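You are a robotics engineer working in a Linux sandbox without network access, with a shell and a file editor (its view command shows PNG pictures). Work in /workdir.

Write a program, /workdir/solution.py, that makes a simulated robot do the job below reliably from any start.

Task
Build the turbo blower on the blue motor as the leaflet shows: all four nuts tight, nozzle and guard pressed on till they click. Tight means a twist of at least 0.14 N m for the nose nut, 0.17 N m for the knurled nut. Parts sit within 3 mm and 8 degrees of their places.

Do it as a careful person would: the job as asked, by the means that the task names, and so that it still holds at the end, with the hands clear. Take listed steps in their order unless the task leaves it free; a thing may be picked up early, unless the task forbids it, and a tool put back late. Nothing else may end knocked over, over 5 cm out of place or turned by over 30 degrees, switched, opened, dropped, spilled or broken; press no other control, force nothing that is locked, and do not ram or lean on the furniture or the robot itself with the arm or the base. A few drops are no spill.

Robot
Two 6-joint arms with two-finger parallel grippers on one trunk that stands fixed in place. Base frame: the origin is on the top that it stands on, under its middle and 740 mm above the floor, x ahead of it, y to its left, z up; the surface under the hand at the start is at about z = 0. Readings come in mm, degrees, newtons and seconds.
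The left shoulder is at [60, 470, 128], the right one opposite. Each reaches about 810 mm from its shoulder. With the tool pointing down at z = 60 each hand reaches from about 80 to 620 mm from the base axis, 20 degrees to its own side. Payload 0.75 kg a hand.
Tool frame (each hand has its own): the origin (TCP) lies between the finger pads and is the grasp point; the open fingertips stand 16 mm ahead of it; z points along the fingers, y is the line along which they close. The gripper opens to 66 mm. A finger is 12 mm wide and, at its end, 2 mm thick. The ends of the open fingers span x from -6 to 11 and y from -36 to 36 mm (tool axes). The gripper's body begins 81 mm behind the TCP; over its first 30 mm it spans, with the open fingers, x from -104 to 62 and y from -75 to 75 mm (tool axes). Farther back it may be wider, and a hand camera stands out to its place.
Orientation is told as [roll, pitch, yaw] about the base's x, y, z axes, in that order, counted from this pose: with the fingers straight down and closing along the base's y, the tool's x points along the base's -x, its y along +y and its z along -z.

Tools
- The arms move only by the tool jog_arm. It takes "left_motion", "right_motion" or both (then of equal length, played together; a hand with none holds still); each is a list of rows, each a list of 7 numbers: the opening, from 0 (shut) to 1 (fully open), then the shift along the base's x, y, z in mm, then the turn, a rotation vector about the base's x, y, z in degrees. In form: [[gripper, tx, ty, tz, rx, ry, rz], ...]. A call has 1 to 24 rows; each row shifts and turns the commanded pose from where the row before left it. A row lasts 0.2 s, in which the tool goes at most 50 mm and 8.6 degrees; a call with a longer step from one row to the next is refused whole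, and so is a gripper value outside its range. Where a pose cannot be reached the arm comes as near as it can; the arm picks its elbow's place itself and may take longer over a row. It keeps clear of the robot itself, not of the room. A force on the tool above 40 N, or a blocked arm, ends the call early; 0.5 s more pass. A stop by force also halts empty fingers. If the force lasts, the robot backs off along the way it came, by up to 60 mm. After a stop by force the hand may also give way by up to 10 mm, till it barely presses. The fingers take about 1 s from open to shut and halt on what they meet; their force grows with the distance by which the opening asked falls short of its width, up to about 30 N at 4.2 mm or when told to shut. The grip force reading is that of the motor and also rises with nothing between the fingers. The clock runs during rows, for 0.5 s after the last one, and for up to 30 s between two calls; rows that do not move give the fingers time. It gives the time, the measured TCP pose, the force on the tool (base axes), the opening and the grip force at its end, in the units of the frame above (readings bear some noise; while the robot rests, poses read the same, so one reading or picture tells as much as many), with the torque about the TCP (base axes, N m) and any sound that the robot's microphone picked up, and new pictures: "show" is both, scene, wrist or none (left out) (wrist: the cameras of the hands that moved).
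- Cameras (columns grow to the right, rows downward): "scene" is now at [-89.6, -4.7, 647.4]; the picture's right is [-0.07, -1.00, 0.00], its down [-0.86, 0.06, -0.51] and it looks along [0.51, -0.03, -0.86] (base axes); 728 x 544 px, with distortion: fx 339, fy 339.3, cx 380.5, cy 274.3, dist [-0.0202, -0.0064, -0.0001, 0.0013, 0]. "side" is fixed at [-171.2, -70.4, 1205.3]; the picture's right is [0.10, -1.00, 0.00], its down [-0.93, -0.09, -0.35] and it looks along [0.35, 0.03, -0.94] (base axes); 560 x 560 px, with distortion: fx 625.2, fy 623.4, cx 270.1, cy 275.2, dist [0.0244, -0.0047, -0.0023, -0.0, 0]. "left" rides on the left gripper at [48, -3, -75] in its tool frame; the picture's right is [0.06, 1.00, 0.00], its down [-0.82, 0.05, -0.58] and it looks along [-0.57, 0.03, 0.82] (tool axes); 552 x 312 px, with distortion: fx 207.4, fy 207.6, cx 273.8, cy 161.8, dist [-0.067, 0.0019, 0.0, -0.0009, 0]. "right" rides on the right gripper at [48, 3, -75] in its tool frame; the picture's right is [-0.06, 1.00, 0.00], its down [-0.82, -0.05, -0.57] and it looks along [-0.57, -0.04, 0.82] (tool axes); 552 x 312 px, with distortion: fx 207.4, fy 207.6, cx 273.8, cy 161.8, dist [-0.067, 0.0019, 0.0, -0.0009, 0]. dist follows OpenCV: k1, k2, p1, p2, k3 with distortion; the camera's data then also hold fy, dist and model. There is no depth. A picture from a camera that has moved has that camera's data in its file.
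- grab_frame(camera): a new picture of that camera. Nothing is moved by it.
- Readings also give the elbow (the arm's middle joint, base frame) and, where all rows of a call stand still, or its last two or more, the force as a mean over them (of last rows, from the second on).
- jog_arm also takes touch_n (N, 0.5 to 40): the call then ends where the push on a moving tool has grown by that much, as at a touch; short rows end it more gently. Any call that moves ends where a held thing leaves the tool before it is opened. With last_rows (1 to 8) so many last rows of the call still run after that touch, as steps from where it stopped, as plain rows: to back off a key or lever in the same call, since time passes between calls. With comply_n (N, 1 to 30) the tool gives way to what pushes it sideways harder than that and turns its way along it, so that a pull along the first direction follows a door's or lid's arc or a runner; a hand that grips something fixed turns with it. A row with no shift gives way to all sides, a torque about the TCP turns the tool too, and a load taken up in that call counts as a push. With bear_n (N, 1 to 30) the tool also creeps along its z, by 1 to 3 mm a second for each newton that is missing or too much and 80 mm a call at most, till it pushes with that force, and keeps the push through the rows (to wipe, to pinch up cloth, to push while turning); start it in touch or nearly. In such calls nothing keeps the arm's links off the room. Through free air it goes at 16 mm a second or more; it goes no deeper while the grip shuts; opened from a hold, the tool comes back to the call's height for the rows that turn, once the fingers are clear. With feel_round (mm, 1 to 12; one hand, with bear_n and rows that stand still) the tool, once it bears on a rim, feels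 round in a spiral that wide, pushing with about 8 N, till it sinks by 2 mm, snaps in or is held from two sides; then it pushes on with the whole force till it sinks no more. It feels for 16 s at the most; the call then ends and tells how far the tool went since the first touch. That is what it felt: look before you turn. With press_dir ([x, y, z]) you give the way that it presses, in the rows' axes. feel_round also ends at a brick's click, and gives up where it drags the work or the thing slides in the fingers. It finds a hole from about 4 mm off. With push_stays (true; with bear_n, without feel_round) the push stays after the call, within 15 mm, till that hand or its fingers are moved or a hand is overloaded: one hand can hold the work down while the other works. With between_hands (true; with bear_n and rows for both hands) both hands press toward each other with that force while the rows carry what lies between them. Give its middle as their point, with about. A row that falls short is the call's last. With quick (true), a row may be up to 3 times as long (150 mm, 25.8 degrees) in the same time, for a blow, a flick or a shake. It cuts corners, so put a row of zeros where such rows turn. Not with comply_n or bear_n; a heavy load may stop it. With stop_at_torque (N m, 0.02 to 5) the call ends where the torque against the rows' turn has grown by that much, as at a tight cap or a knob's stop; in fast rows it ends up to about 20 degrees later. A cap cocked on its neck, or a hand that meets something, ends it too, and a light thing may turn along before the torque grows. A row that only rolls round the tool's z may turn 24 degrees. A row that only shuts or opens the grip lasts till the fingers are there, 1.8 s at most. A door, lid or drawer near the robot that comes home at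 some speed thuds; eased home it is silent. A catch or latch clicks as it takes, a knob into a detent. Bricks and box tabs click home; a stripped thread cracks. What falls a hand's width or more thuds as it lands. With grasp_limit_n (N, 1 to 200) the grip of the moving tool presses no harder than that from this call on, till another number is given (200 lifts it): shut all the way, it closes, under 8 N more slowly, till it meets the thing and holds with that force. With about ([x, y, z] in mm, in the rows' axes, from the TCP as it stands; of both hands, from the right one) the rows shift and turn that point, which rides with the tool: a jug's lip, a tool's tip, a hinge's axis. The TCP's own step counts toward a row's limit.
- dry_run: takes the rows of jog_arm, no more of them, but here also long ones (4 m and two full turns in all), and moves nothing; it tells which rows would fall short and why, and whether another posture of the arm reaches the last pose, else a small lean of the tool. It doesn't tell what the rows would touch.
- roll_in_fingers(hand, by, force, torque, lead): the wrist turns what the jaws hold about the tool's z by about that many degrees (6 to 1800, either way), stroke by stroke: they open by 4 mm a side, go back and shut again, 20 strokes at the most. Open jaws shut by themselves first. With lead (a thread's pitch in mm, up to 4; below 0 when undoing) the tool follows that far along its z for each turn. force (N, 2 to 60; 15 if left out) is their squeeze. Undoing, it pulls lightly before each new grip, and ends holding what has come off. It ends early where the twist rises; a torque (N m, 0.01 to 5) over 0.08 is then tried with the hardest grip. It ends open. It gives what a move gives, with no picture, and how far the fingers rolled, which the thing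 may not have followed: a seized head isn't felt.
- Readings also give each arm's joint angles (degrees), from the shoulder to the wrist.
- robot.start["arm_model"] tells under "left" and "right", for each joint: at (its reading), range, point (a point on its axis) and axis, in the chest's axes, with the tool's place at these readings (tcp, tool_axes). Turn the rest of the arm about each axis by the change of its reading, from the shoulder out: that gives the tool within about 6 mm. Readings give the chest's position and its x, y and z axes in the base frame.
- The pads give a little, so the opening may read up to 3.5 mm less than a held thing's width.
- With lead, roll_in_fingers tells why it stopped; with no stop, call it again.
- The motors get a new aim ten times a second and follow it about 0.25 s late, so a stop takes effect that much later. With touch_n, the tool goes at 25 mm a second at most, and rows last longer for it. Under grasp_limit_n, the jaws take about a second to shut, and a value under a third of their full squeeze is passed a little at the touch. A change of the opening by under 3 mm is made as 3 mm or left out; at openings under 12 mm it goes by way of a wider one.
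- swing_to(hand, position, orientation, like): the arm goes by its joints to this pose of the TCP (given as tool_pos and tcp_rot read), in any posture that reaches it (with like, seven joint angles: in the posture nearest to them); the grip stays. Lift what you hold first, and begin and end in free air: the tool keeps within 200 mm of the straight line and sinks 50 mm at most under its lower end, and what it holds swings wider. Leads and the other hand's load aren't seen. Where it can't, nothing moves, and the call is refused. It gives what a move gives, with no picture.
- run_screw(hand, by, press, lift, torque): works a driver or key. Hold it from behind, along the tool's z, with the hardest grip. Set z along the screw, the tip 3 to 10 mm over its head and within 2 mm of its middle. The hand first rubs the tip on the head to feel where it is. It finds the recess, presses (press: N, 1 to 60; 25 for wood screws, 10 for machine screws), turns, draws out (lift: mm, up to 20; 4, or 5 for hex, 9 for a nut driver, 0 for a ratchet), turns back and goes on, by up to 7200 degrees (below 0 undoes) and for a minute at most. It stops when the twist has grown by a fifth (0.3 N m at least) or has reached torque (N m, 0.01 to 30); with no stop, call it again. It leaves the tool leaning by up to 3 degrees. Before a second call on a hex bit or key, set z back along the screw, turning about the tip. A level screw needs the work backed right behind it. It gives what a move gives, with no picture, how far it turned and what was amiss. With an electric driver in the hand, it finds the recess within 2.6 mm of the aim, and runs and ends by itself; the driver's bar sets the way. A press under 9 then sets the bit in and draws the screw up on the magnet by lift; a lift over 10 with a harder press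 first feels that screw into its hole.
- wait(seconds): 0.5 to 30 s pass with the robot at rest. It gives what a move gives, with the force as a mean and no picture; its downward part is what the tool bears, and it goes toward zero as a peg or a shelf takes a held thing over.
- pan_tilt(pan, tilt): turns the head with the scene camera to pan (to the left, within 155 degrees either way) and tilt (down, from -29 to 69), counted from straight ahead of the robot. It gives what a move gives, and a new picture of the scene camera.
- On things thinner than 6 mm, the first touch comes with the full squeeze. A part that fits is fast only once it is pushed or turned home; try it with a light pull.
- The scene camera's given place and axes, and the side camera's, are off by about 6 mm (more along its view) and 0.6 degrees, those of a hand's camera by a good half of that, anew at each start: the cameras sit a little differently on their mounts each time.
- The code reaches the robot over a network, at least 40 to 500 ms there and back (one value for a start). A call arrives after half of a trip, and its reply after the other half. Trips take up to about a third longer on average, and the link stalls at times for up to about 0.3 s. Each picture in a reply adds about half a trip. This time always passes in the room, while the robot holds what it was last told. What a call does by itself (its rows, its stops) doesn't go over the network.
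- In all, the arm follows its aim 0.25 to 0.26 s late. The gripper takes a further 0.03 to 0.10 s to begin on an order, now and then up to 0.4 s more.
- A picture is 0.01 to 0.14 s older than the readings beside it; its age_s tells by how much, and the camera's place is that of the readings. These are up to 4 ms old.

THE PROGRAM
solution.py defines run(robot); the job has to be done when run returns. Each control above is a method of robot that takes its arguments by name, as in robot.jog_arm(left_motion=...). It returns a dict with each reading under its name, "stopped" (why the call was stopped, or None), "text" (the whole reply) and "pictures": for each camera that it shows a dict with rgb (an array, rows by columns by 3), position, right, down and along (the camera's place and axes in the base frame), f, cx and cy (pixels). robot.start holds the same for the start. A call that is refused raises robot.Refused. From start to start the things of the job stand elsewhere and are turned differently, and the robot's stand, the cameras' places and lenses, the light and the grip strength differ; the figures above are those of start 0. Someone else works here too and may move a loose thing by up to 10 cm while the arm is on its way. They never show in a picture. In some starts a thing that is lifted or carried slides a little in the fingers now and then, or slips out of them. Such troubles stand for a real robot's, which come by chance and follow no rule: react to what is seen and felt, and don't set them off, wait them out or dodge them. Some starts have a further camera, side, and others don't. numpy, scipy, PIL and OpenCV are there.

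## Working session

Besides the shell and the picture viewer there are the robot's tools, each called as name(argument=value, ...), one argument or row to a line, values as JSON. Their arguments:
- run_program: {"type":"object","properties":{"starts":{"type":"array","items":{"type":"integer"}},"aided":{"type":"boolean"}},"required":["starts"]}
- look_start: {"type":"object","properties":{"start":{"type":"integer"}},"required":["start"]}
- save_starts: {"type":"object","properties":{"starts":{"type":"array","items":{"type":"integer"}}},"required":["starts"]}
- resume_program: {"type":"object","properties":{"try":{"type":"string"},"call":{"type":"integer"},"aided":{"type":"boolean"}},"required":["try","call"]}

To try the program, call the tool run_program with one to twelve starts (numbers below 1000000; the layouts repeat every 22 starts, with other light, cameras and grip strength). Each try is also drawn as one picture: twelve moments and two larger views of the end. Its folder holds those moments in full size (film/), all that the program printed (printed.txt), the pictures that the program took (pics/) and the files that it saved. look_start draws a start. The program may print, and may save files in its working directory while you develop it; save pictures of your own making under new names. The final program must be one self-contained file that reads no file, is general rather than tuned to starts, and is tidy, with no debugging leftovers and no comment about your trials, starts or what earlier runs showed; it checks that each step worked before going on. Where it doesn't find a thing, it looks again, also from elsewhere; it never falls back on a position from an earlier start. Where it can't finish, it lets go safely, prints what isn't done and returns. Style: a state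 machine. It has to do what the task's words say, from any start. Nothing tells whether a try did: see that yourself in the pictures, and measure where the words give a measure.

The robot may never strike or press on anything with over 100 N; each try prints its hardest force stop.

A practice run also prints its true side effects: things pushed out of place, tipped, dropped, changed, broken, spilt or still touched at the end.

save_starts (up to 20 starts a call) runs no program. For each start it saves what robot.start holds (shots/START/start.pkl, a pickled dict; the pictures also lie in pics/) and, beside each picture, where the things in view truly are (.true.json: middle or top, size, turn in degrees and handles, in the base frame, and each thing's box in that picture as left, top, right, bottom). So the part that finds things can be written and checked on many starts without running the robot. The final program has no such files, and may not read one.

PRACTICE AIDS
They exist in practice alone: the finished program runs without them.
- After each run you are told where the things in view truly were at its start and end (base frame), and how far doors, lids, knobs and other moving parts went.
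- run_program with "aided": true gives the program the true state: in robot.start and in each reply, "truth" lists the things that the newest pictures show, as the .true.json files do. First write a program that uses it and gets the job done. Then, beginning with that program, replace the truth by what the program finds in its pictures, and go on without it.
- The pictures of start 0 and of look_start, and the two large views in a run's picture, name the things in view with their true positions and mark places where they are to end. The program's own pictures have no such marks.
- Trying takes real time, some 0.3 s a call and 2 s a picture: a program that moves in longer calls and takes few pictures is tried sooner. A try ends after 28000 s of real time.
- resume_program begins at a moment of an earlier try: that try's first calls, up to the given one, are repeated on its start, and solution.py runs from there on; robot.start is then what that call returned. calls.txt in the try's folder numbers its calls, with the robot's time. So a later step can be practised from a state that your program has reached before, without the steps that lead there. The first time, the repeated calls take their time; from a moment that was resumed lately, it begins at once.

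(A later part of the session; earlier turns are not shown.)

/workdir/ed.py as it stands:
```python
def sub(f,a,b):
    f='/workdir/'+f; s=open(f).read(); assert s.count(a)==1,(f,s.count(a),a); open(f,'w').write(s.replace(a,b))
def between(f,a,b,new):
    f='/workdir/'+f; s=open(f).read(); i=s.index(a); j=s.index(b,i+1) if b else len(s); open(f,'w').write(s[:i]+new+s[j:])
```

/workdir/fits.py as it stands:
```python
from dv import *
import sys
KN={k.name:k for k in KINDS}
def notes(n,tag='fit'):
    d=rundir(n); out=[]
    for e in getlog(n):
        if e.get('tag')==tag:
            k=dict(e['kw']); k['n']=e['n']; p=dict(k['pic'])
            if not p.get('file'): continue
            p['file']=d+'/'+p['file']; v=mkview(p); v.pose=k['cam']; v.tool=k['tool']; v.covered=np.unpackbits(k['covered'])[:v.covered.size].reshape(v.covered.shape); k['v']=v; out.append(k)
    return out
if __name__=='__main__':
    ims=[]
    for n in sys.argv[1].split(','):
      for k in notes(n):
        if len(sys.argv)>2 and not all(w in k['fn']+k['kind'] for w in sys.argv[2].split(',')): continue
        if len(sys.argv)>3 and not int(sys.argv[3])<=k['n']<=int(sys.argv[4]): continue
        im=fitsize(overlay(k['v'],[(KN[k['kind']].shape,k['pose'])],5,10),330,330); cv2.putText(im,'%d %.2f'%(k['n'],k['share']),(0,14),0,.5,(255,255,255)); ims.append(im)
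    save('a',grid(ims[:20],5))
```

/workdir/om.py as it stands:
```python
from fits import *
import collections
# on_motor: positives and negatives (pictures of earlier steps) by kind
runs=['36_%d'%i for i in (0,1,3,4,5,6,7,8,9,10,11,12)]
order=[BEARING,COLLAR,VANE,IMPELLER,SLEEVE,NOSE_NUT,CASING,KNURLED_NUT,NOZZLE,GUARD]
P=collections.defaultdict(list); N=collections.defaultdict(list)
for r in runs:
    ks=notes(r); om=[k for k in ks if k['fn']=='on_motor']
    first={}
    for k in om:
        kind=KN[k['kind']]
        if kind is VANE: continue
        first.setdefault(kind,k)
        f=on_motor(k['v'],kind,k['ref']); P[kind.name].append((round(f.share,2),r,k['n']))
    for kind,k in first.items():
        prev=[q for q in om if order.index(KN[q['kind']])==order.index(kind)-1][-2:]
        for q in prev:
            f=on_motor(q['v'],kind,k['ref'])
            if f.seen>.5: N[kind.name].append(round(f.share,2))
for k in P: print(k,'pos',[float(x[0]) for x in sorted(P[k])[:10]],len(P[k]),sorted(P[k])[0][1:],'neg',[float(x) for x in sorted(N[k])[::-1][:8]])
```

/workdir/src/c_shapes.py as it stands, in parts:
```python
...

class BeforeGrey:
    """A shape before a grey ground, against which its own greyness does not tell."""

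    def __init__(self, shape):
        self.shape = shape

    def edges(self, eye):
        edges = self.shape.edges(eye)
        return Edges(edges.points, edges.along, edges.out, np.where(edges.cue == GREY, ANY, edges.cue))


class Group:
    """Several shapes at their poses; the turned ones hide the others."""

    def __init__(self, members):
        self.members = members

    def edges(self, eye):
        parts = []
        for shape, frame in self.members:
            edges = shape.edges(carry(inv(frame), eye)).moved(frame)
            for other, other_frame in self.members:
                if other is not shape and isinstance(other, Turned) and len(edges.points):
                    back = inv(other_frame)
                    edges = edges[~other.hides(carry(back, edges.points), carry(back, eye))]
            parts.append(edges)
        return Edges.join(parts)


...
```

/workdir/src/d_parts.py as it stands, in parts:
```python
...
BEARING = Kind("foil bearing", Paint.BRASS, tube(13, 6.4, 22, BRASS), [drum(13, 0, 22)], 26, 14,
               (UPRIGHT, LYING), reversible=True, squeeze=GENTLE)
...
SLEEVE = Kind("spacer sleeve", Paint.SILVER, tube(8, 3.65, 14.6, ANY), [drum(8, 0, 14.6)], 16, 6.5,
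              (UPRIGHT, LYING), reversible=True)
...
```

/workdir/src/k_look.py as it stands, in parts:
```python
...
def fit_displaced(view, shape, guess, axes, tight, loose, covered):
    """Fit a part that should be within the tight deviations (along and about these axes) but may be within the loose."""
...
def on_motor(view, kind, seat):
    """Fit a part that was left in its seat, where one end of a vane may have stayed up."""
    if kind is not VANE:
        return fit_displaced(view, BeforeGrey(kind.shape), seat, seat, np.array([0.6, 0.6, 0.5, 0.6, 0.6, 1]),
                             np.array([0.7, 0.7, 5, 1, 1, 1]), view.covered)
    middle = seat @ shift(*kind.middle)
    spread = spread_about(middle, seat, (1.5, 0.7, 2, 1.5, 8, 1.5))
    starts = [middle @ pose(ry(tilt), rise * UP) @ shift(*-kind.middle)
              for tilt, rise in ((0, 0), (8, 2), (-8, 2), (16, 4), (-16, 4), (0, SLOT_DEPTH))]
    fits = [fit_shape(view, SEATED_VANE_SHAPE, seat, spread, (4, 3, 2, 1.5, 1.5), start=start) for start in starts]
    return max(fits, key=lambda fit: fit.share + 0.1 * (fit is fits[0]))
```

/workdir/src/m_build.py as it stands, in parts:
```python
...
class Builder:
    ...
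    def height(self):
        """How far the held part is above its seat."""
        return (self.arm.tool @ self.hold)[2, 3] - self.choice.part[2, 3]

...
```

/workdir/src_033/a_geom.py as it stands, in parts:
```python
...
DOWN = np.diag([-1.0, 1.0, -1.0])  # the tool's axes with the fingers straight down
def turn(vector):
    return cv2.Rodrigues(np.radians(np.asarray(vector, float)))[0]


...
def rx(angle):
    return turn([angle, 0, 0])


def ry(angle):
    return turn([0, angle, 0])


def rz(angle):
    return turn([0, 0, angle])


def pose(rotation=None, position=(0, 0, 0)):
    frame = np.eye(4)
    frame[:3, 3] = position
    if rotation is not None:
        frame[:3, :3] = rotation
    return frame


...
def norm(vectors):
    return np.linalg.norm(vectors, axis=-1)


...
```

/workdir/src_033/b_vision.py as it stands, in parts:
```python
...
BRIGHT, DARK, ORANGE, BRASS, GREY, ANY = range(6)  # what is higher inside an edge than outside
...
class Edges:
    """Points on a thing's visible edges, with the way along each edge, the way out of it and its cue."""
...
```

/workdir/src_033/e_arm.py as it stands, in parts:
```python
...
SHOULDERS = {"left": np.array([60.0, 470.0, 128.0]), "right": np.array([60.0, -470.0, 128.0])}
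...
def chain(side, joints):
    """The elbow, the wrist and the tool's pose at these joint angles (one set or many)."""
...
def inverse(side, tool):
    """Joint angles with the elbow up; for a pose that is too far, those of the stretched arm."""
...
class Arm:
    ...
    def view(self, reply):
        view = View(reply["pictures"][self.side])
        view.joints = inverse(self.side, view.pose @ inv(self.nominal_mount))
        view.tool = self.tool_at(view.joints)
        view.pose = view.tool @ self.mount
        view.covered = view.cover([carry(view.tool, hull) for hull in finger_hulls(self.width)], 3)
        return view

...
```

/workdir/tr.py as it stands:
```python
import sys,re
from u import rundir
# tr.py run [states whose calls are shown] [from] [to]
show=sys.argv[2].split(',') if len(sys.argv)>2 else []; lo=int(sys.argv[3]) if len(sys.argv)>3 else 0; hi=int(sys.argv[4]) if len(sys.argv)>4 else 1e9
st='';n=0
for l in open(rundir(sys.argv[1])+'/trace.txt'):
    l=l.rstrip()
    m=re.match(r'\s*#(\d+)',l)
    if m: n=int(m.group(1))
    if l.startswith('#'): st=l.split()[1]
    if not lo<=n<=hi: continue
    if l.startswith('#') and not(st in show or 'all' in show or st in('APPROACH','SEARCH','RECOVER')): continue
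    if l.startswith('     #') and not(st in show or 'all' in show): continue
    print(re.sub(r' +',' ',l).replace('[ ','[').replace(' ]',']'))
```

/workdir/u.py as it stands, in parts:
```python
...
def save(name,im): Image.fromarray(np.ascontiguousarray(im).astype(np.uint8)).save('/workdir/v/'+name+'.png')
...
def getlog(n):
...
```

```bash
cd /workdir; python tr.py 36_8 all 105 162 | cut -c1-200; grep -B3 -A6 'held thing left' runs/036_start4/trace.txt | cut -c1-220
```

```text
 #105 l rows 4 w 16.5 gf 0 F [-0. 2. -7.] at [288. -9. 125.]
#105 CHECK diffuser vane left 16 cpu 24
 #106 l rows 14 w 65.5 gf 0 F [8. -14. 0.] at [285. 29. 138.]
 on_motor diffuser vane share 0.75 n 42 seen 1.00 [-0.5 -0. -1.2 -0.8 -0.5 0.1] at [297.5 -9.7 86.6] TRUE c[298. -3. 88.] z[76. 100.] yaw 176 tilt 0
#106 NEXT diffuser vane left 15 cpu 24
#107 APPROACH diffuser vane left 15 cpu 26
 #108 l rows 24 w 20.7 gf 0 F [7. -4. -5.] at [427. 348. 84.]
 examine diffuser vane share 0.70 n 47 seen 1.00 [-0.9 -0.2 0.9 -0. 0. 1.4] at [426.3 347.6 12.7] TRUE c[421. 355. 14.] z[0. 28.] yaw -13 tilt 10
#108 GRASP diffuser vane left 15 cpu 26
 #109 l rows 6 w 20.7 gf 0 F [2. -2. 7.] rel [1.5 1.3 -16.2 -0.1 0.4 0.4]
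 sharpen diffuser vane share 0.93 n 62 seen 1.00 [-0.7 -0.2 1.3 0.1 0.1 0.2] at [425.6 347.6 13.9] TRUE c[421. 355. 14.] z[0. 28.] yaw -13 tilt 10
 #110 l rows 4 w 20.7 gf 0 F [3. -1. 5.] rel [1.9 2. 0.4 -0.2 0.4 0.1]
 #111 l rows 2 w 20.7 gf 0 F [-9. 4. 2.] rel [0.4 -0.1 1.1 -0.1 0.4 0.1]
 #112 l rows 3 w 7.3 gf 33 F [-9. 3. 1.] rel [-0. -0.4 1. 0. 0.3 0.1]
 #113 l rows 2 w 7.3 gf 33 F [-1. 1. -9.] rel [-1.4 -0.9 -5.2 0. 0.1 0.]
 #114 l rows 8 w 7.3 gf 33 F [-1. 1. -10.] rel [-2.5 -0.4 -56.4 -0.1 0. 0.2]
 in_hand diffuser vane share 0.70 n 56 seen 1.00 [0.5 0. 0.5 -0.5 0.1 -1.5] near 0.70 far 0.78 [-0.2 -0. 0.2 -2.1 8.2 -2.1] at [423.6 347.8 70.4] TRUE c[419. 355. 72.] z[57. 86.] yaw -14 tilt 9
#114 CARRY diffuser vane left 15 cpu 26
 #115 l rows 24 w 6.7 gf 33 F [7. -18. 5.] rel [10.2 -1.3 27.2 0.4 -8.1 -0.1]
 in_hand diffuser vane share 0.53 n 42 seen 1.00 [2.3 0.1 0.1 0.1 0.3 1.4] near 0.53 far 0.60 [1.6 -0.2 -0.5 -1.9 8.7 0.8] at [260.5 -51.7 115.2] TRUE c[261. -46. 117.] z[105. 130.] yaw -131 tilt 2
#115 SLOT diffuser vane left 15 cpu 26
 #116 l rows 3 w 6.7 gf 33 F [10. -24. 3.] rel [9.1 -1.4 14.4 0.2 -7.9 0.]
 #117 l rows 2 w 6.7 gf 33 F [-10. 23. -6.] rel [11. 1. 13.8 -0.1 -8. 0.]
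 #118 l rows 2 w 6.7 gf 33 F [12. -25. 3.] rel [10.7 -0.9 11.2 -0.3 -7.9 0.1]
 #119 l rows 2 w 6.7 gf 33 F [-10. 23. -5.] rel [11.1 0.7 15.8 -0.1 -7.9 0.1]
 #120 l rows 5 w 6.7 gf 33 F [3. -5. 9.] rel [11. -0. 6.9 -0.4 -7.8 -0.]
 #121 l rows 7 w 6.7 gf 33 F [11. -25. 3.] rel [1.3 -0.4 3.7 -0.1 -8.1 -0.3]
 #122 l rows 5 w 6.7 gf 33 F [11. -25. 4.] rel [0.6 -0.5 5.5 -0.1 -7.3 -0.5]
 #123 l rows 4 w 6.7 gf 34 F [-9. 24. 0.] rel [-1.6 1.5 8.2 0.7 -0.4 0.1]
 #124 l rows 5 w 6.7 gf 33 F [-2. 9. 6.] rel [-0.3 1.7 7.8 0.8 -0.3 -0.]
 #125 l rows 14 w 6.7 gf 33 F [5. -11. 5.] rel [1.4 7. 11.4 0.1 -0. 0.2]
 #126 l rows 3 w 7.3 gf 6 F [6. -15. 4.] rel [1.2 6.8 9.7 0. 0.1 0.2]
 #127 l rows 3 w 6.7 gf 33 F [1. -3. 2.] rel [0.1 7.5 9.9 0.2 0.3 0.2]
 #128 l rows 6 w 6.7 gf 33 F [-6. 12. -2.] rel [1.9 7.3 16.4 0.2 0.1 0.1]
 in_hand diffuser vane share 0.53 n 42 seen 1.00 [1.3 0.3 0.3 0.1 -0.1 0.7] near 0.53 far 0.72 [-1. -0.3 3.1 -1.3 11.4 -0.2] at [272.5 -52.4 104.8] TRUE c[273. -45. 110.] z[95. 124.] yaw -132 tilt 9
 #129 l rows 3 w 6.7 gf 33 F [12. -27. 4.] rel [10.5 0.3 12.9 -0.4 -7.6 0.2]
 #130 l rows 5 w 6.7 gf 33 F [8. -18. 5.] rel [10.6 -0.1 5.5 -0.3 -7.9 -0.1]
 #131 l rows 7 w 6.7 gf 33 F [11. -25. 2.] rel [-0.7 0.2 3.1 -0.5 -7.9 -0.1]
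 #132 l rows 5 w 6.7 gf 33 F [12. -24. 3.] rel [-1.3 -0. 3. -0.2 -7. -0.4]
 #133 l rows 4 w 6.7 gf 32 F [-10. 23. -2.] rel [-2.4 1.8 5.1 0.5 -0.1 0.1]
 #134 l rows 5 w 6.7 gf 33 F [-5. 14. 3.] rel [-0.1 0.2 4.2 0.3 0.1 0.1]
 #135 l rows 14 w 6.7 gf 33 F [7. -18. 6.] rel [1.1 6.9 8.4 0.1 0.1 0.2]
 #136 l rows 3 w 7.3 gf 6 F [10. -23. 6.] rel [0.5 6.8 4.9 0.1 0.2 0.2]
 #137 l rows 3 w 6.7 gf 33 F [-2. 5. -4.] rel [0.2 7.1 5.1 0.2 0.3 0.2]
 #138 l rows 5 w 6.7 gf 34 F [-10. 23. -5.] rel [1.8 6.3 16. 0.1 0. 0.]
 in_hand diffuser vane share 0.47 n 38 seen 1.00 [-0.4 -0.2 0.3 0.1 0.5 -0.5] near 0.47 far 0.72 [-2.2 -0.6 1.4 -1.3 11.7 -1.1] at [272.6 -50.3 104.2] TRUE c[273. -43. 108.] z[93. 122.] yaw -133 tilt 
 #139 l rows 3 w 6.7 gf 33 F [12. -27. 3.] rel [10.8 -0.4 12.6 -0.3 -7.6 -0.1]
 #140 l rows 5 w 6.7 gf 33 F [8. -18. 6.] rel [10.8 -0.6 5.1 -0.1 -7.9 0.1]
 #141 l rows 7 w 6.7 gf 33 F [8. -22. 2.] rel [1.7 -0.6 4.2 -0.1 -8.3 -0.]
 #142 l rows 5 w 6.7 gf 33 F [5. -9. -2.] rel [-2.2 -0.6 4.8 -0.1 -6.9 -0.1]
 #143 l rows 4 w 6.7 gf 33 F [-10. 24. -2.] rel [-1.7 -0.1 5.6 0.4 0. 0.3]
 #144 l rows 5 w 6.7 gf 33 F [-7. 16. -0.] rel [0.3 -0.2 2.6 0.3 -0.1 0.1]
 #145 l rows 3 w 7.3 gf 6 F [-1. 7. 3.] rel [0.5 -0.2 2.4 0.3 -0.1 0.1]
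 #146 l rows 3 w 7.3 gf 6 F [3. -8. 10.] rel [1.2 0.1 -1.7 0.2 -0.2 0.1]
#146 RELEASE diffuser vane left 15 cpu 27
 #147 l rows 3 w 16.0 gf 0 F [-1. 4. 4.] at [266. -47. 100.]
 #148 l rows 4 w 16.5 gf 0 F [-7. 17. -6.] at [265. -46. 123.]
#148 CHECK diffuser vane left 15 cpu 27
 #149 l rows 8 w 65.5 gf 0 F [6. -22. 2.] at [189. -27. 130.]
 on_motor diffuser vane share 0.77 n 43 seen 1.00 [-3. 0.1 2.3 -3.3 17.3 -0.9] at [268.5 -45.3 89.5] TRUE c[269. -39. 91.] z[76. 107.] yaw -133 tilt 17
#149 PRESS diffuser vane left 15 cpu 27
 #151 l rows 25 w 65.5 gf 0 F [9. -0. 6.] tips [-385.2 -343.4 199.8] tilt 1
 #152 r rows 20 w 2.2 gf 0 F [3. 5. 7.] tips [0.6 -0.8 41.6] tilt 0
 #153 r rows 3 w 2.2 gf 0 F [2. 3. 6.] tips [0.2 -0.9 36.5] tilt 0
 #154 r rows 2 w 2.2 gf 0 F [1. 4. 5.] tips [0.6 0.1 34.7] tilt 0
 #155 r rows 6 w 1.4 gf 0 F [1. 3. 14.] tips [0.2 0.2 28.2] tilt 0
 #156 r rows 6 w 2.0 gf 0 F [-5. -9. 5.] tips [0.3 0.6 28.2] tilt 0
 #157 r rows 6 w 2.0 gf 0 F [1. 2. 16.] tips [0.3 0.5 28.2] tilt 0
 #158 r rows 6 w 2.2 gf 0 F [-2. -2. 18.] tips [0.4 0.8 28.1] tilt 0
 #159 r rows 6 w 1.7 gf 0 F [2. 5. 30.] tips [0.2 1.1 28.1] tilt 0
#159 RELEASE diffuser vane left 15 cpu 27
 #160 r rows 4 w 2.2 gf 0 F [-6. -10. -8.] at [271. -50. 136.]
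#160 CHECK diffuser vane left 15 cpu 27
 #162 r rows 39 w 66.1 gf 0 F [0. 4. 7.] at [192. -37. 124.]
 on_motor diffuser vane share 0.77 n 43 seen 1.00 [-2.3 0.1 2.9 -2.2 17.4 -0.3] at [267.9 -45.8 90.2] TRUE c[268. -39. 91.] z[76. 107.] yaw -133 tilt 17
#162 PRESS diffuser vane left 15 cpu 28
     #333 l rows 2 w 29.6 gf 0 F [-11.  18. -10.] tips [-0.1 -0.1 20.7] tw 0.03 rolled -160    
     #334 l rows 1 w 29.6 gf 0 F [-10.  19.  -8.] tips [ 0.1  0.4 22.9] tw -0.08 rolled -160    
     #335 l rows 3 w 15.8 gf 33 F [-4.  8. -1.] tips [-0.5  0.  23.1] tw 0.03 rolled -160    
     #336 l rows 24 w 0.0 gf 26 F [-2.  4. -2.] tips [ 1.5  0.6 32.7] tw 0.01 rolled 34 {'stop_at_torque': 0.1} stopped in row 15 (left hand): the held thing left the tool  
     #338 l rows 3 w 29.0 gf 0 F [ 4. -5.  2.] tips [ 1.6  0.3 32.8] tw -0.04 rolled 34    
     #339 l rows 2 w 29.0 gf 0 F [-1.  1.  4.] tips [ 0.2  1.4 15.4] tw -0.05 rolled 34    
     #340 l rows 10 w 29.0 gf 0 F [-4.  9. -1.] tips [-2.1  1.6  9.1] tw -0.03 rolled -160    
     #341 l rows 2 w 29.0 gf 0 F [ 3. -6. -2.] tips [ 1.1 -3.3 17.7] tw 0.03 rolled -160    
     #342 l rows 2 w 29.0 gf 0 F [ 16. -26.   7.] tips [-1.  0. 11.] tw -0.01 rolled -160    
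     #343 l rows 2 w 29.0 gf 0 F [ 12. -21.   3.] tips [-1.1  0.3 16. ] tw -0.05 rolled -160    
```

```bash
cd /workdir; cat > jl.py <<'E'
from dv import *
import sys
np.set_printoptions(precision=2,suppress=True,linewidth=200,sign=' ')
def jointlog(run):
    aim={'left':None,'right':None}; out=[]
    for e in getlog(run):
        if e['name'] in('note','start'): continue
        r,kw=e['r'],e['kw']
        if e['name']=='swing_to':
            ro,pi,ya=kw['orientation']; aim[kw['hand']]=pose(rz(ya)@ry(pi)@rx(ro)@DOWN,kw['position']); sides=[kw['hand']]
        elif e['name']=='jog_arm': sides=[s for s in aim if s+'_motion' in kw]
        else: continue
        for s in sides:
            if e['name']=='jog_arm' and aim[s] is not None:
                for row in kw[s+'_motion']:
                    aim[s]=pose(turn(row[4:])@aim[s][:3,:3],aim[s][:3,3]+row[1:4])
            if r['stopped'] or 'bear_n' in kw or 'out of reach' in r['text']: aim[s]=None
            if aim[s] is None: continue
            ro,pi,ya=r[s+'_tcp_rot']; T=pose(rz(ya)@ry(pi)@rx(ro)@DOWN,r[s+'_tool_pos'])
            out.append(dict(n=e['n'],side=s,cmd=inverse(s,aim[s]),q=inverse(s,T),rows=len(kw.get(s+'_motion',())),T=T,F=r[s+'_contact_force'],w=r[s+'_gripper_width'],t=r['time_s']))
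    return out
if __name__=='__main__':
    p=None
    for d in jointlog(sys.argv[1]):
        if int(sys.argv[2])<=d['n']<=int(sys.argv[3]):
            print(d['n'],d['rows'],'q',d['q'][1:3].round(1),'dcmd',(d['cmd']-p['cmd'])[[0,1,2,4]],'dq',(d['q']-p['q'])[[0,1,2,4]],'e',(d['cmd']-d['q'])[[0,1,2,4]],'z %.1f'%d['T'][2,3])
        p=d
E
python jl.py 36_5 720 731; echo; python jl.py 36_5 597 606; echo;  python jl.py 36_5 856 866
```

```text
720 3 q [ 41.1  40.9] dcmd [ 0.09 -2.55  3.17 -2.29] dq [ 0.01 -0.05  2.39 -1.99] e [ 0.2  -3.18  0.67 -0.63] z 158.8
721 2 q [ 41.   40.6] dcmd [ 0.11  1.05 -1.81  1.29] dq [ 0.02 -0.11 -0.27  0.28] e [ 0.29 -2.02 -0.86  0.37] z 161.2
722 2 q [ 40.9  39.8] dcmd [ 0.12 -0.49  0.3  -0.16] dq [ 0.14 -0.04 -0.77  0.65] e [ 0.26 -2.48  0.21 -0.43] z 165.6
723 9 q [ 40.2  43.4] dcmd [ 0.   -1.12  4.57 -3.64] dq [-0.   -0.78  3.57 -3.  ] e [ 0.26 -2.82  1.21 -1.07] z 154.5
724 3 q [ 40.1  44.5] dcmd [ 0.  0.  0.  0.] dq [ 0.04 -0.11  1.1  -0.72] e [ 0.22 -2.71  0.12 -0.35] z 149.7
725 14 q [ 39.9  44.7] dcmd [ 0. -0.  0. -0.] dq [ 0.07 -0.18  0.23 -0.12] e [ 0.15 -2.53 -0.11 -0.23] z 150.2
726 2 q [ 39.9  43.6] dcmd [-0.37  2.22 -1.72  1.11] dq [-0.1   0.   -1.08  0.7 ] e [-0.13 -0.32 -0.75  0.18] z 155.9
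727 2 q [ 40.   44.9] dcmd [ 0.05 -2.28  1.88 -1.19] dq [-0.03  0.1   1.24 -0.79] e [-0.05 -2.7  -0.11 -0.22] z 148.4
728 2 q [ 39.9  43.7] dcmd [ 0.21  2.31 -2.24  1.51] dq [ 0.01 -0.11 -1.21  0.7 ] e [ 0.15 -0.28 -1.14  0.59] z 155.9
729 2 q [ 39.9  44.6] dcmd [ 0.14 -2.37  2.04 -1.27] dq [ 0.11 -0.01  0.92 -0.48] e [ 0.17 -2.64 -0.01 -0.19] z 151.1
730 1 q [ 39.9  44.2] dcmd [-0.17  1.23 -0.34  0.19] dq [ 0.02 -0.01 -0.39  0.31] e [-0.02 -1.4   0.04 -0.31] z 153.2
731 3 q [ 39.8  44. ] dcmd [ 0.  0.  0.  0.] dq [-0.02 -0.04 -0.16  0.2 ] e [-0.   -1.36  0.21 -0.51] z 154.4

597 16 q [ 34.   40.6] dcmd [23.75 11.89 -9.63 -5.73] dq [ 23.86  12.24 -10.68  -5.32] e [ 0.13 -0.9   0.31 -0.67] z 224.7
598 3 q [ 33.9  42.6] dcmd [ 0.03 -2.49  2.22 -1.6 ] dq [ 0.01 -0.05  1.92 -1.29] e [ 0.15 -3.35  0.6  -0.98] z 215.2
599 2 q [ 32.9  44. ] dcmd [-0.01 -1.    0.55 -0.78] dq [ 0.01 -1.04  1.4  -1.42] e [ 0.12 -3.3  -0.24 -0.34] z 217.8
600 2 q [ 33.   42.7] dcmd [-0.14  2.3  -2.1   1.4 ] dq [ 0.02  0.12 -1.26  0.83] e [-0.03 -1.13 -1.08  0.23] z 223.3
601 2 q [ 33.  43.] dcmd [-0.28 -2.04  1.12 -0.38] dq [-0.15 -0.01  0.27  0.15] e [-0.16 -3.16 -0.22 -0.3 ] z 221.9
602 2 q [ 33.   42.2] dcmd [ 0.    2.2  -1.4   0.51] dq [-0.05  0.03 -0.79  0.22] e [-0.11 -0.99 -0.83 -0.02] z 225.9
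603 2 q [ 32.8  44.1] dcmd [ 0.08 -2.56  2.6  -1.64] dq [ 0.01 -0.26  1.92 -1.18] e [-0.05 -3.29 -0.16 -0.48] z 218.2
604 2 q [ 32.9  42.6] dcmd [-0.09  2.48 -2.33  1.45] dq [-0.    0.1  -1.48  0.8 ] e [-0.14 -0.91 -1.02  0.17] z 225.1
605 9 q [ 32.3  47.2] dcmd [ 0.   -3.06  5.56 -4.08] dq [-0.11 -0.58  4.61 -3.54] e [-0.03 -3.39 -0.08 -0.37] z 206.4
606 15 q [ 30.7  61.7] dcmd [  0.    -0.21  14.42 -13.21] dq [  0.03  -1.58  14.5  -13.29] e [-0.06 -2.03 -0.15 -0.29] z 145.0

856 24 q [ 49.   42.2] dcmd [-2.    8.86  3.29 -5.38] dq [-1.59  9.93  0.61 -3.7 ] e [ 0.04 -1.73  2.02 -1.53] z 75.9
857 6 q [ 51.4  45.4] dcmd [-0.04  2.47  3.36 -5.87] dq [-0.03  2.41  3.18 -5.79] e [ 0.03 -1.67  2.19 -1.61] z 35.5
858 2 q [ 51.2  47. ] dcmd [ 0.58 -2.39  0.76 -0.36] dq [ 0.33 -0.15  1.64 -1.08] e [ 0.29 -3.91  1.31 -0.89] z 28.3
859 2 q [ 51.5  44. ] dcmd [-0.21  2.22 -2.71  2.09] dq [ 0.01  0.26 -2.99  2.54] e [ 0.07 -1.95  1.59 -1.34] z 41.4
860 2 q [ 51.3  46.4] dcmd [-0.21 -2.27  2.37 -1.69] dq [-0.15 -0.2   2.39 -1.69] e [ 0.01 -4.02  1.57 -1.34] z 30.7
861 2 q [ 50.3  47.5] dcmd [ 0.12 -0.8   0.62 -0.93] dq [-0.01 -1.03  1.07 -1.35] e [ 0.13 -3.79  1.11 -0.92] z 36.0
862 4 q [ 51.6  46.3] dcmd [ 0.17  3.67 -1.32 -1.16] dq [-0.03  1.37 -1.22 -0.75] e [ 0.33 -1.49  1.02 -1.34] z 29.1
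863 2 q [ 51.6  48.7] dcmd [ 0.01 -2.6   3.36 -1.95] dq [ 0.05 -0.06  2.47 -1.72] e [ 0.28 -4.03  1.9  -1.57] z 16.5
864 2 q [ 51.5  47.5] dcmd [-0.35  2.22 -2.28  1.66] dq [-0.01 -0.05 -1.21  0.76] e [-0.05 -1.76  0.84 -0.68] z 23.5
865 3 q [ 51.6  47.3] dcmd [ 0.  0.  0.  0.] dq [-0.09  0.06 -0.23  0.17] e [ 0.04 -1.82  1.07 -0.85] z 24.1
866 2 q [ 51.6  46.6] dcmd [ 0.   -2.24 -0.51  0.75] dq [ 0.04  0.03 -0.72  0.99] e [-0.   -4.09  1.28 -1.09] z 27.4
```

```bash
cd /workdir; cat > jl2.py <<'E'
from jl import *
R=[]
for r in (0,3,4,5,7,9,11,12):
    p={}
    for d in jointlog('36_%d'%r):
        o=p.get(d['side']); p[d['side']]=d
        if o is None or d['n']!=o['n']+1 or d['rows']<2 or d['rows']>10: continue
        e,_,t=chain(d['side'],d['q']); L=norm((t[:3,3]-SHOULDERS[d['side']])[:2])
        R.append([r,d['side']=='left',L,d['rows'],*(d['q']-o['q']),*(d['cmd']-d['q']),*(d['cmd']-o['cmd']),d['F'][2],d['q'][2]])
R=np.array(R); np.save('jl.npy',R)
for lo,hi in((200,330),(330,400),(400,460),(460,510),(510,550),(550,590),(590,680)):
    m=(R[:,2]>lo)&(R[:,2]<hi); s='%d-%d '%(lo,hi)
    for j in(1,2):
        a=R[m&(R[:,4+j]>.5),10+j]; b=R[m&(R[:,4+j]<-.5),10+j]
        s+='| n %d %d band %.2f mid %.2f sd %.2f %.2f '%(len(a),len(b),(np.median(a)-np.median(b))/2,(np.median(a)+np.median(b))/2,1.48*np.median(abs(a-np.median(a))),1.48*np.median(abs(b-np.median(b))))
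    print(s,'sag model %.2f'%(-2.55*(lo+hi)/2000))
for r in(0,3,4,5,7,9,11,12):
  for s in(0,1):
    m=(R[:,0]==r)&(R[:,1]==s)&(R[:,2]>430); x=R[:,11]+2.55*R[:,2]/1000
    a=x[m&(R[:,5]>.5)]; b=x[m&(R[:,5]<-.5)]
    if len(a)>4 and len(b)>4: print(r,s,'band %.2f mid %.2f'%((np.median(a)-np.median(b))/2,(np.median(a)+np.median(b))/2),end='; ')
E
python jl2.py
```

```text
200-330 | n 168 200 band 0.85 mid -0.82 sd 0.25 0.35 | n 191 126 band 0.40 mid -0.38 sd 0.25 0.31  sag model -0.68
330-400 | n 80 67 band 0.99 mid -1.04 sd 0.17 0.21 | n 78 56 band 0.49 mid -0.41 sd 0.25 0.31  sag model -0.93
400-460 | n 120 91 band 1.01 mid -1.20 sd 0.24 0.30 | n 169 111 band 0.39 mid -0.42 sd 0.32 0.40  sag model -1.10
460-510 | n 179 152 band 1.10 mid -1.33 sd 0.24 0.40 | n 356 256 band 0.44 mid -0.43 sd 0.43 0.57  sag model -1.24
510-550 | n 120 97 band 1.19 mid -1.41 sd 0.33 0.43 | n 310 247 band 0.38 mid -0.45 sd 0.53 0.56  sag model -1.35
550-590 | n 59 57 band 1.22 mid -1.60 sd 0.27 0.91 | n 150 113 band 0.43 mid -0.27 sd 0.62 0.79  sag model -1.45
590-680 | n 16 12 band 1.31 mid -1.73 sd 0.45 0.26 | n 26 31 band 0.45 mid -0.27 sd 0.45 1.05  sag model -1.62
0 0 band 1.31 mid -0.23; 0 1 band 1.19 mid -0.07; 3 0 band 1.48 mid -0.44; 3 1 band 0.98 mid -0.09; 4 0 band 1.16 mid 0.18; 4 1 band 1.16 mid -0.07; 5 0 band 1.35 mid -0.46; 5 1 band 1.19 mid -0.06; 7 0 band 0.97 mid -0.26; 7 1 band 1.04 mid 0.12; 9 0 band 1.19 mid -0.10; 9 1 band 1.02 mid 0.03; 11 0 band 1.13 mid -0.07; 11 1 band 1.12 mid -0.22; 12 0 band 0.97 mid -0.11; 12 1 band 1.03 mid 0.04; 
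```

```bash
cd /workdir; python fits.py 36_0,36_3,36_4,36_5,36_7,36_9,36_11,36_12 on_motor,sleeve
```

```text
(no output)
```

View /workdir/v/a.png

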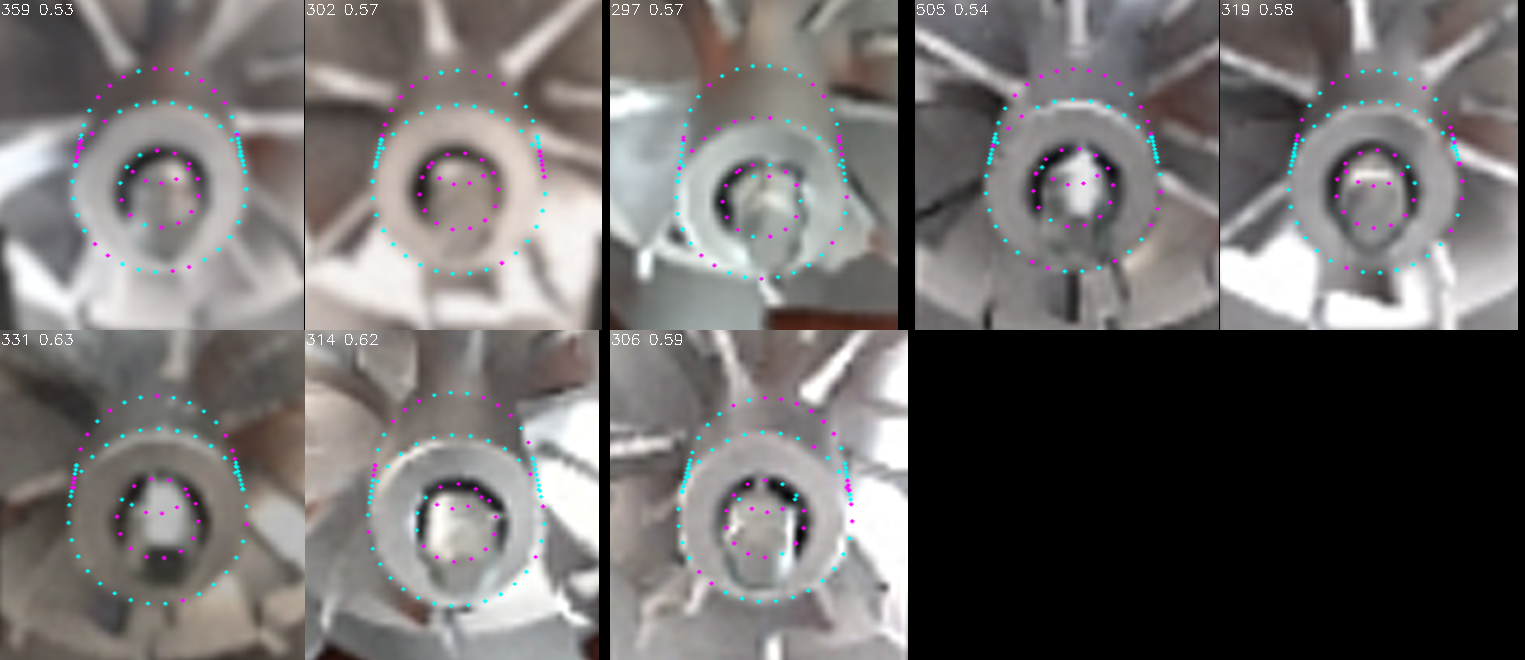

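```bash
cd /workdir; cp -r src src_036; cat > e1.py <<'E'
from ed import *
between('src/c_shapes.py','class BeforeGrey:','class Group:','''class Seated:
    """A shape on the grey motor: its own greyness does not tell, its bore is filled, and it shows only above a height."""

    def __init__(self, shape, lowest):
        self.shape, self.lowest = shape, lowest

    def edges(self, eye):
        edges = self.shape.edges(eye)
        edges = edges[(edges.points[:, 2] >= self.lowest) & (norm(edges.points[:, :2]) > 6.5)]
        return Edges(edges.points, edges.along, edges.out, np.where(edges.cue == GREY, ANY, edges.cue))


''')
sub('src/k_look.py','''        return fit_displaced(view, BeforeGrey(kind.shape), seat, seat, np.array([0.6, 0.6, 0.5, 0.6, 0.6, 1]),
                             np.array([0.7, 0.7, 5, 1, 1, 1]), view.covered)''','''        return fit_displaced(view, Seated(kind.shape, {BEARING: 14, SLEEVE: 8}.get(kind, 0)), seat, seat,
                             np.array([0.6, 0.6, 0.5, 0.6, 0.6, 1]), np.array([0.7, 0.7, 5, 1, 1, 1]), view.covered)''')
E
python e1.py; python om.py
```

```text
foil bearing pos [0.52, 0.56, 0.57, 0.62, 0.66, 0.7, 0.72, 0.72, 0.74, 0.75] 25 ('36_10', 52) neg []
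thrust collar pos [0.7, 0.72, 0.83, 0.84, 0.84, 0.85, 0.85, 0.87, 0.88, 0.88] 11 ('36_6', 94) neg [0.58, 0.45, 0.45, 0.44, 0.43, 0.42, 0.42, 0.41]
impeller pos [0.74, 0.82, 0.85, 0.87, 0.87, 0.88, 0.89, 0.89] 8 ('36_0', 341) neg [0.5, 0.38, 0.37, 0.32, 0.3, 0.28, 0.26, 0.22]
spacer sleeve pos [0.74, 0.79, 0.79, 0.85, 0.87, 0.9, 0.9, 0.9] 8 ('36_4', 297) neg [0.74, 0.64, 0.62, 0.62, 0.54, 0.51, 0.51, 0.44]
nose nut pos [0.7, 0.77, 0.8, 0.82, 0.87, 0.88, 0.9, 0.98] 8 ('36_5', 587) neg [0.05, 0.02, 0.0, 0.0, 0.0, 0.0, 0.0, 0.0]
scroll casing pos [0.73, 0.73, 0.77, 0.78, 0.79, 0.8, 0.81, 0.82] 8 ('36_11', 437) neg [0.24, 0.2, 0.2, 0.18, 0.16, 0.14, 0.14]
knurled nut pos [0.2, 0.24, 0.28, 0.58, 0.6, 0.62, 0.63, 0.66, 0.7, 0.7] 31 ('36_5', 854) neg [0.22, 0.21, 0.17, 0.12, 0.04]
nozzle pos [0.78, 0.8, 0.83, 0.85, 0.85, 0.87, 0.88, 0.88, 0.88, 0.9] 14 ('36_4', 691) neg [0.2]
guard pos [0.8, 0.8, 0.82, 0.82, 0.82, 0.85, 0.86, 0.87, 0.87, 0.88] 14 ('36_0', 756) neg [0.11, 0.11, 0.06, 0.06, 0.06, 0.06, 0.05, 0.04]
```

```bash
cd /workdir; for f in runs/0{25,26,27,28,29,30,31,32,33,34,35,36}_start*/trace.txt; do [ -f $f ] || continue; awk -v f=$f '/^#[0-9]+ /{st=$2; k=$3" "$4} /^#[0-9]+ GRASP/{g++} /^!!.*(held thing left|has left the fingers)/{if(st=="GRASP"||st=="CARRY") s=s" "st":"k} END{if(s) print f, g, s}' $f; done; ls runs | sed 's/_start.*//' | sort | uniq -c | tail -12 | tr '\n' ' '; ls runs/036_start5 | grep -v ck_; cat runs/036_start5/printed.txt | head; ls runs | grep '^02[5-9]\|^03[0-5]' | tr '\n' ' '
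```

```text
runs/036_start5/trace.txt 26  GRASP:knurled nut CARRY:knurled nut
      8 025       1 026       1 027      12 028       1 029       1 030       1 031       1 032      12 033       1 034       1 035      12 036 calls.txt
film
film.png
log.pkl
pics
printed.txt
solution.py
trace.txt
end DONE left 0 built 16 calls 1432 ['#217 stopped in row 6 (left hand): the force ', '#318 the vane does not go into its slot', '#618 stopped in row 8 (right hand): the held ', '#740 the knurled nut is not on its thread', '#825 stopped in row 6 (left hand): the held t'] 12
025_start0 025_start1 025_start2 025_start3 025_start4 025_start5 025_start6 025_start7 026_start5 027_start5 028_start0 028_start1 028_start10 028_start11 028_start17 028_start2 028_start4 028_start5 028_start6 028_start7 028_start8 028_start9 029_start2 030_start2 031_start2 032_start2 033_start0 033_start1 033_start10 033_start11 033_start12 033_start2 033_start4 033_start5 033_start6 033_start7 033_start8 033_start9 034_start2 035_start2 
```

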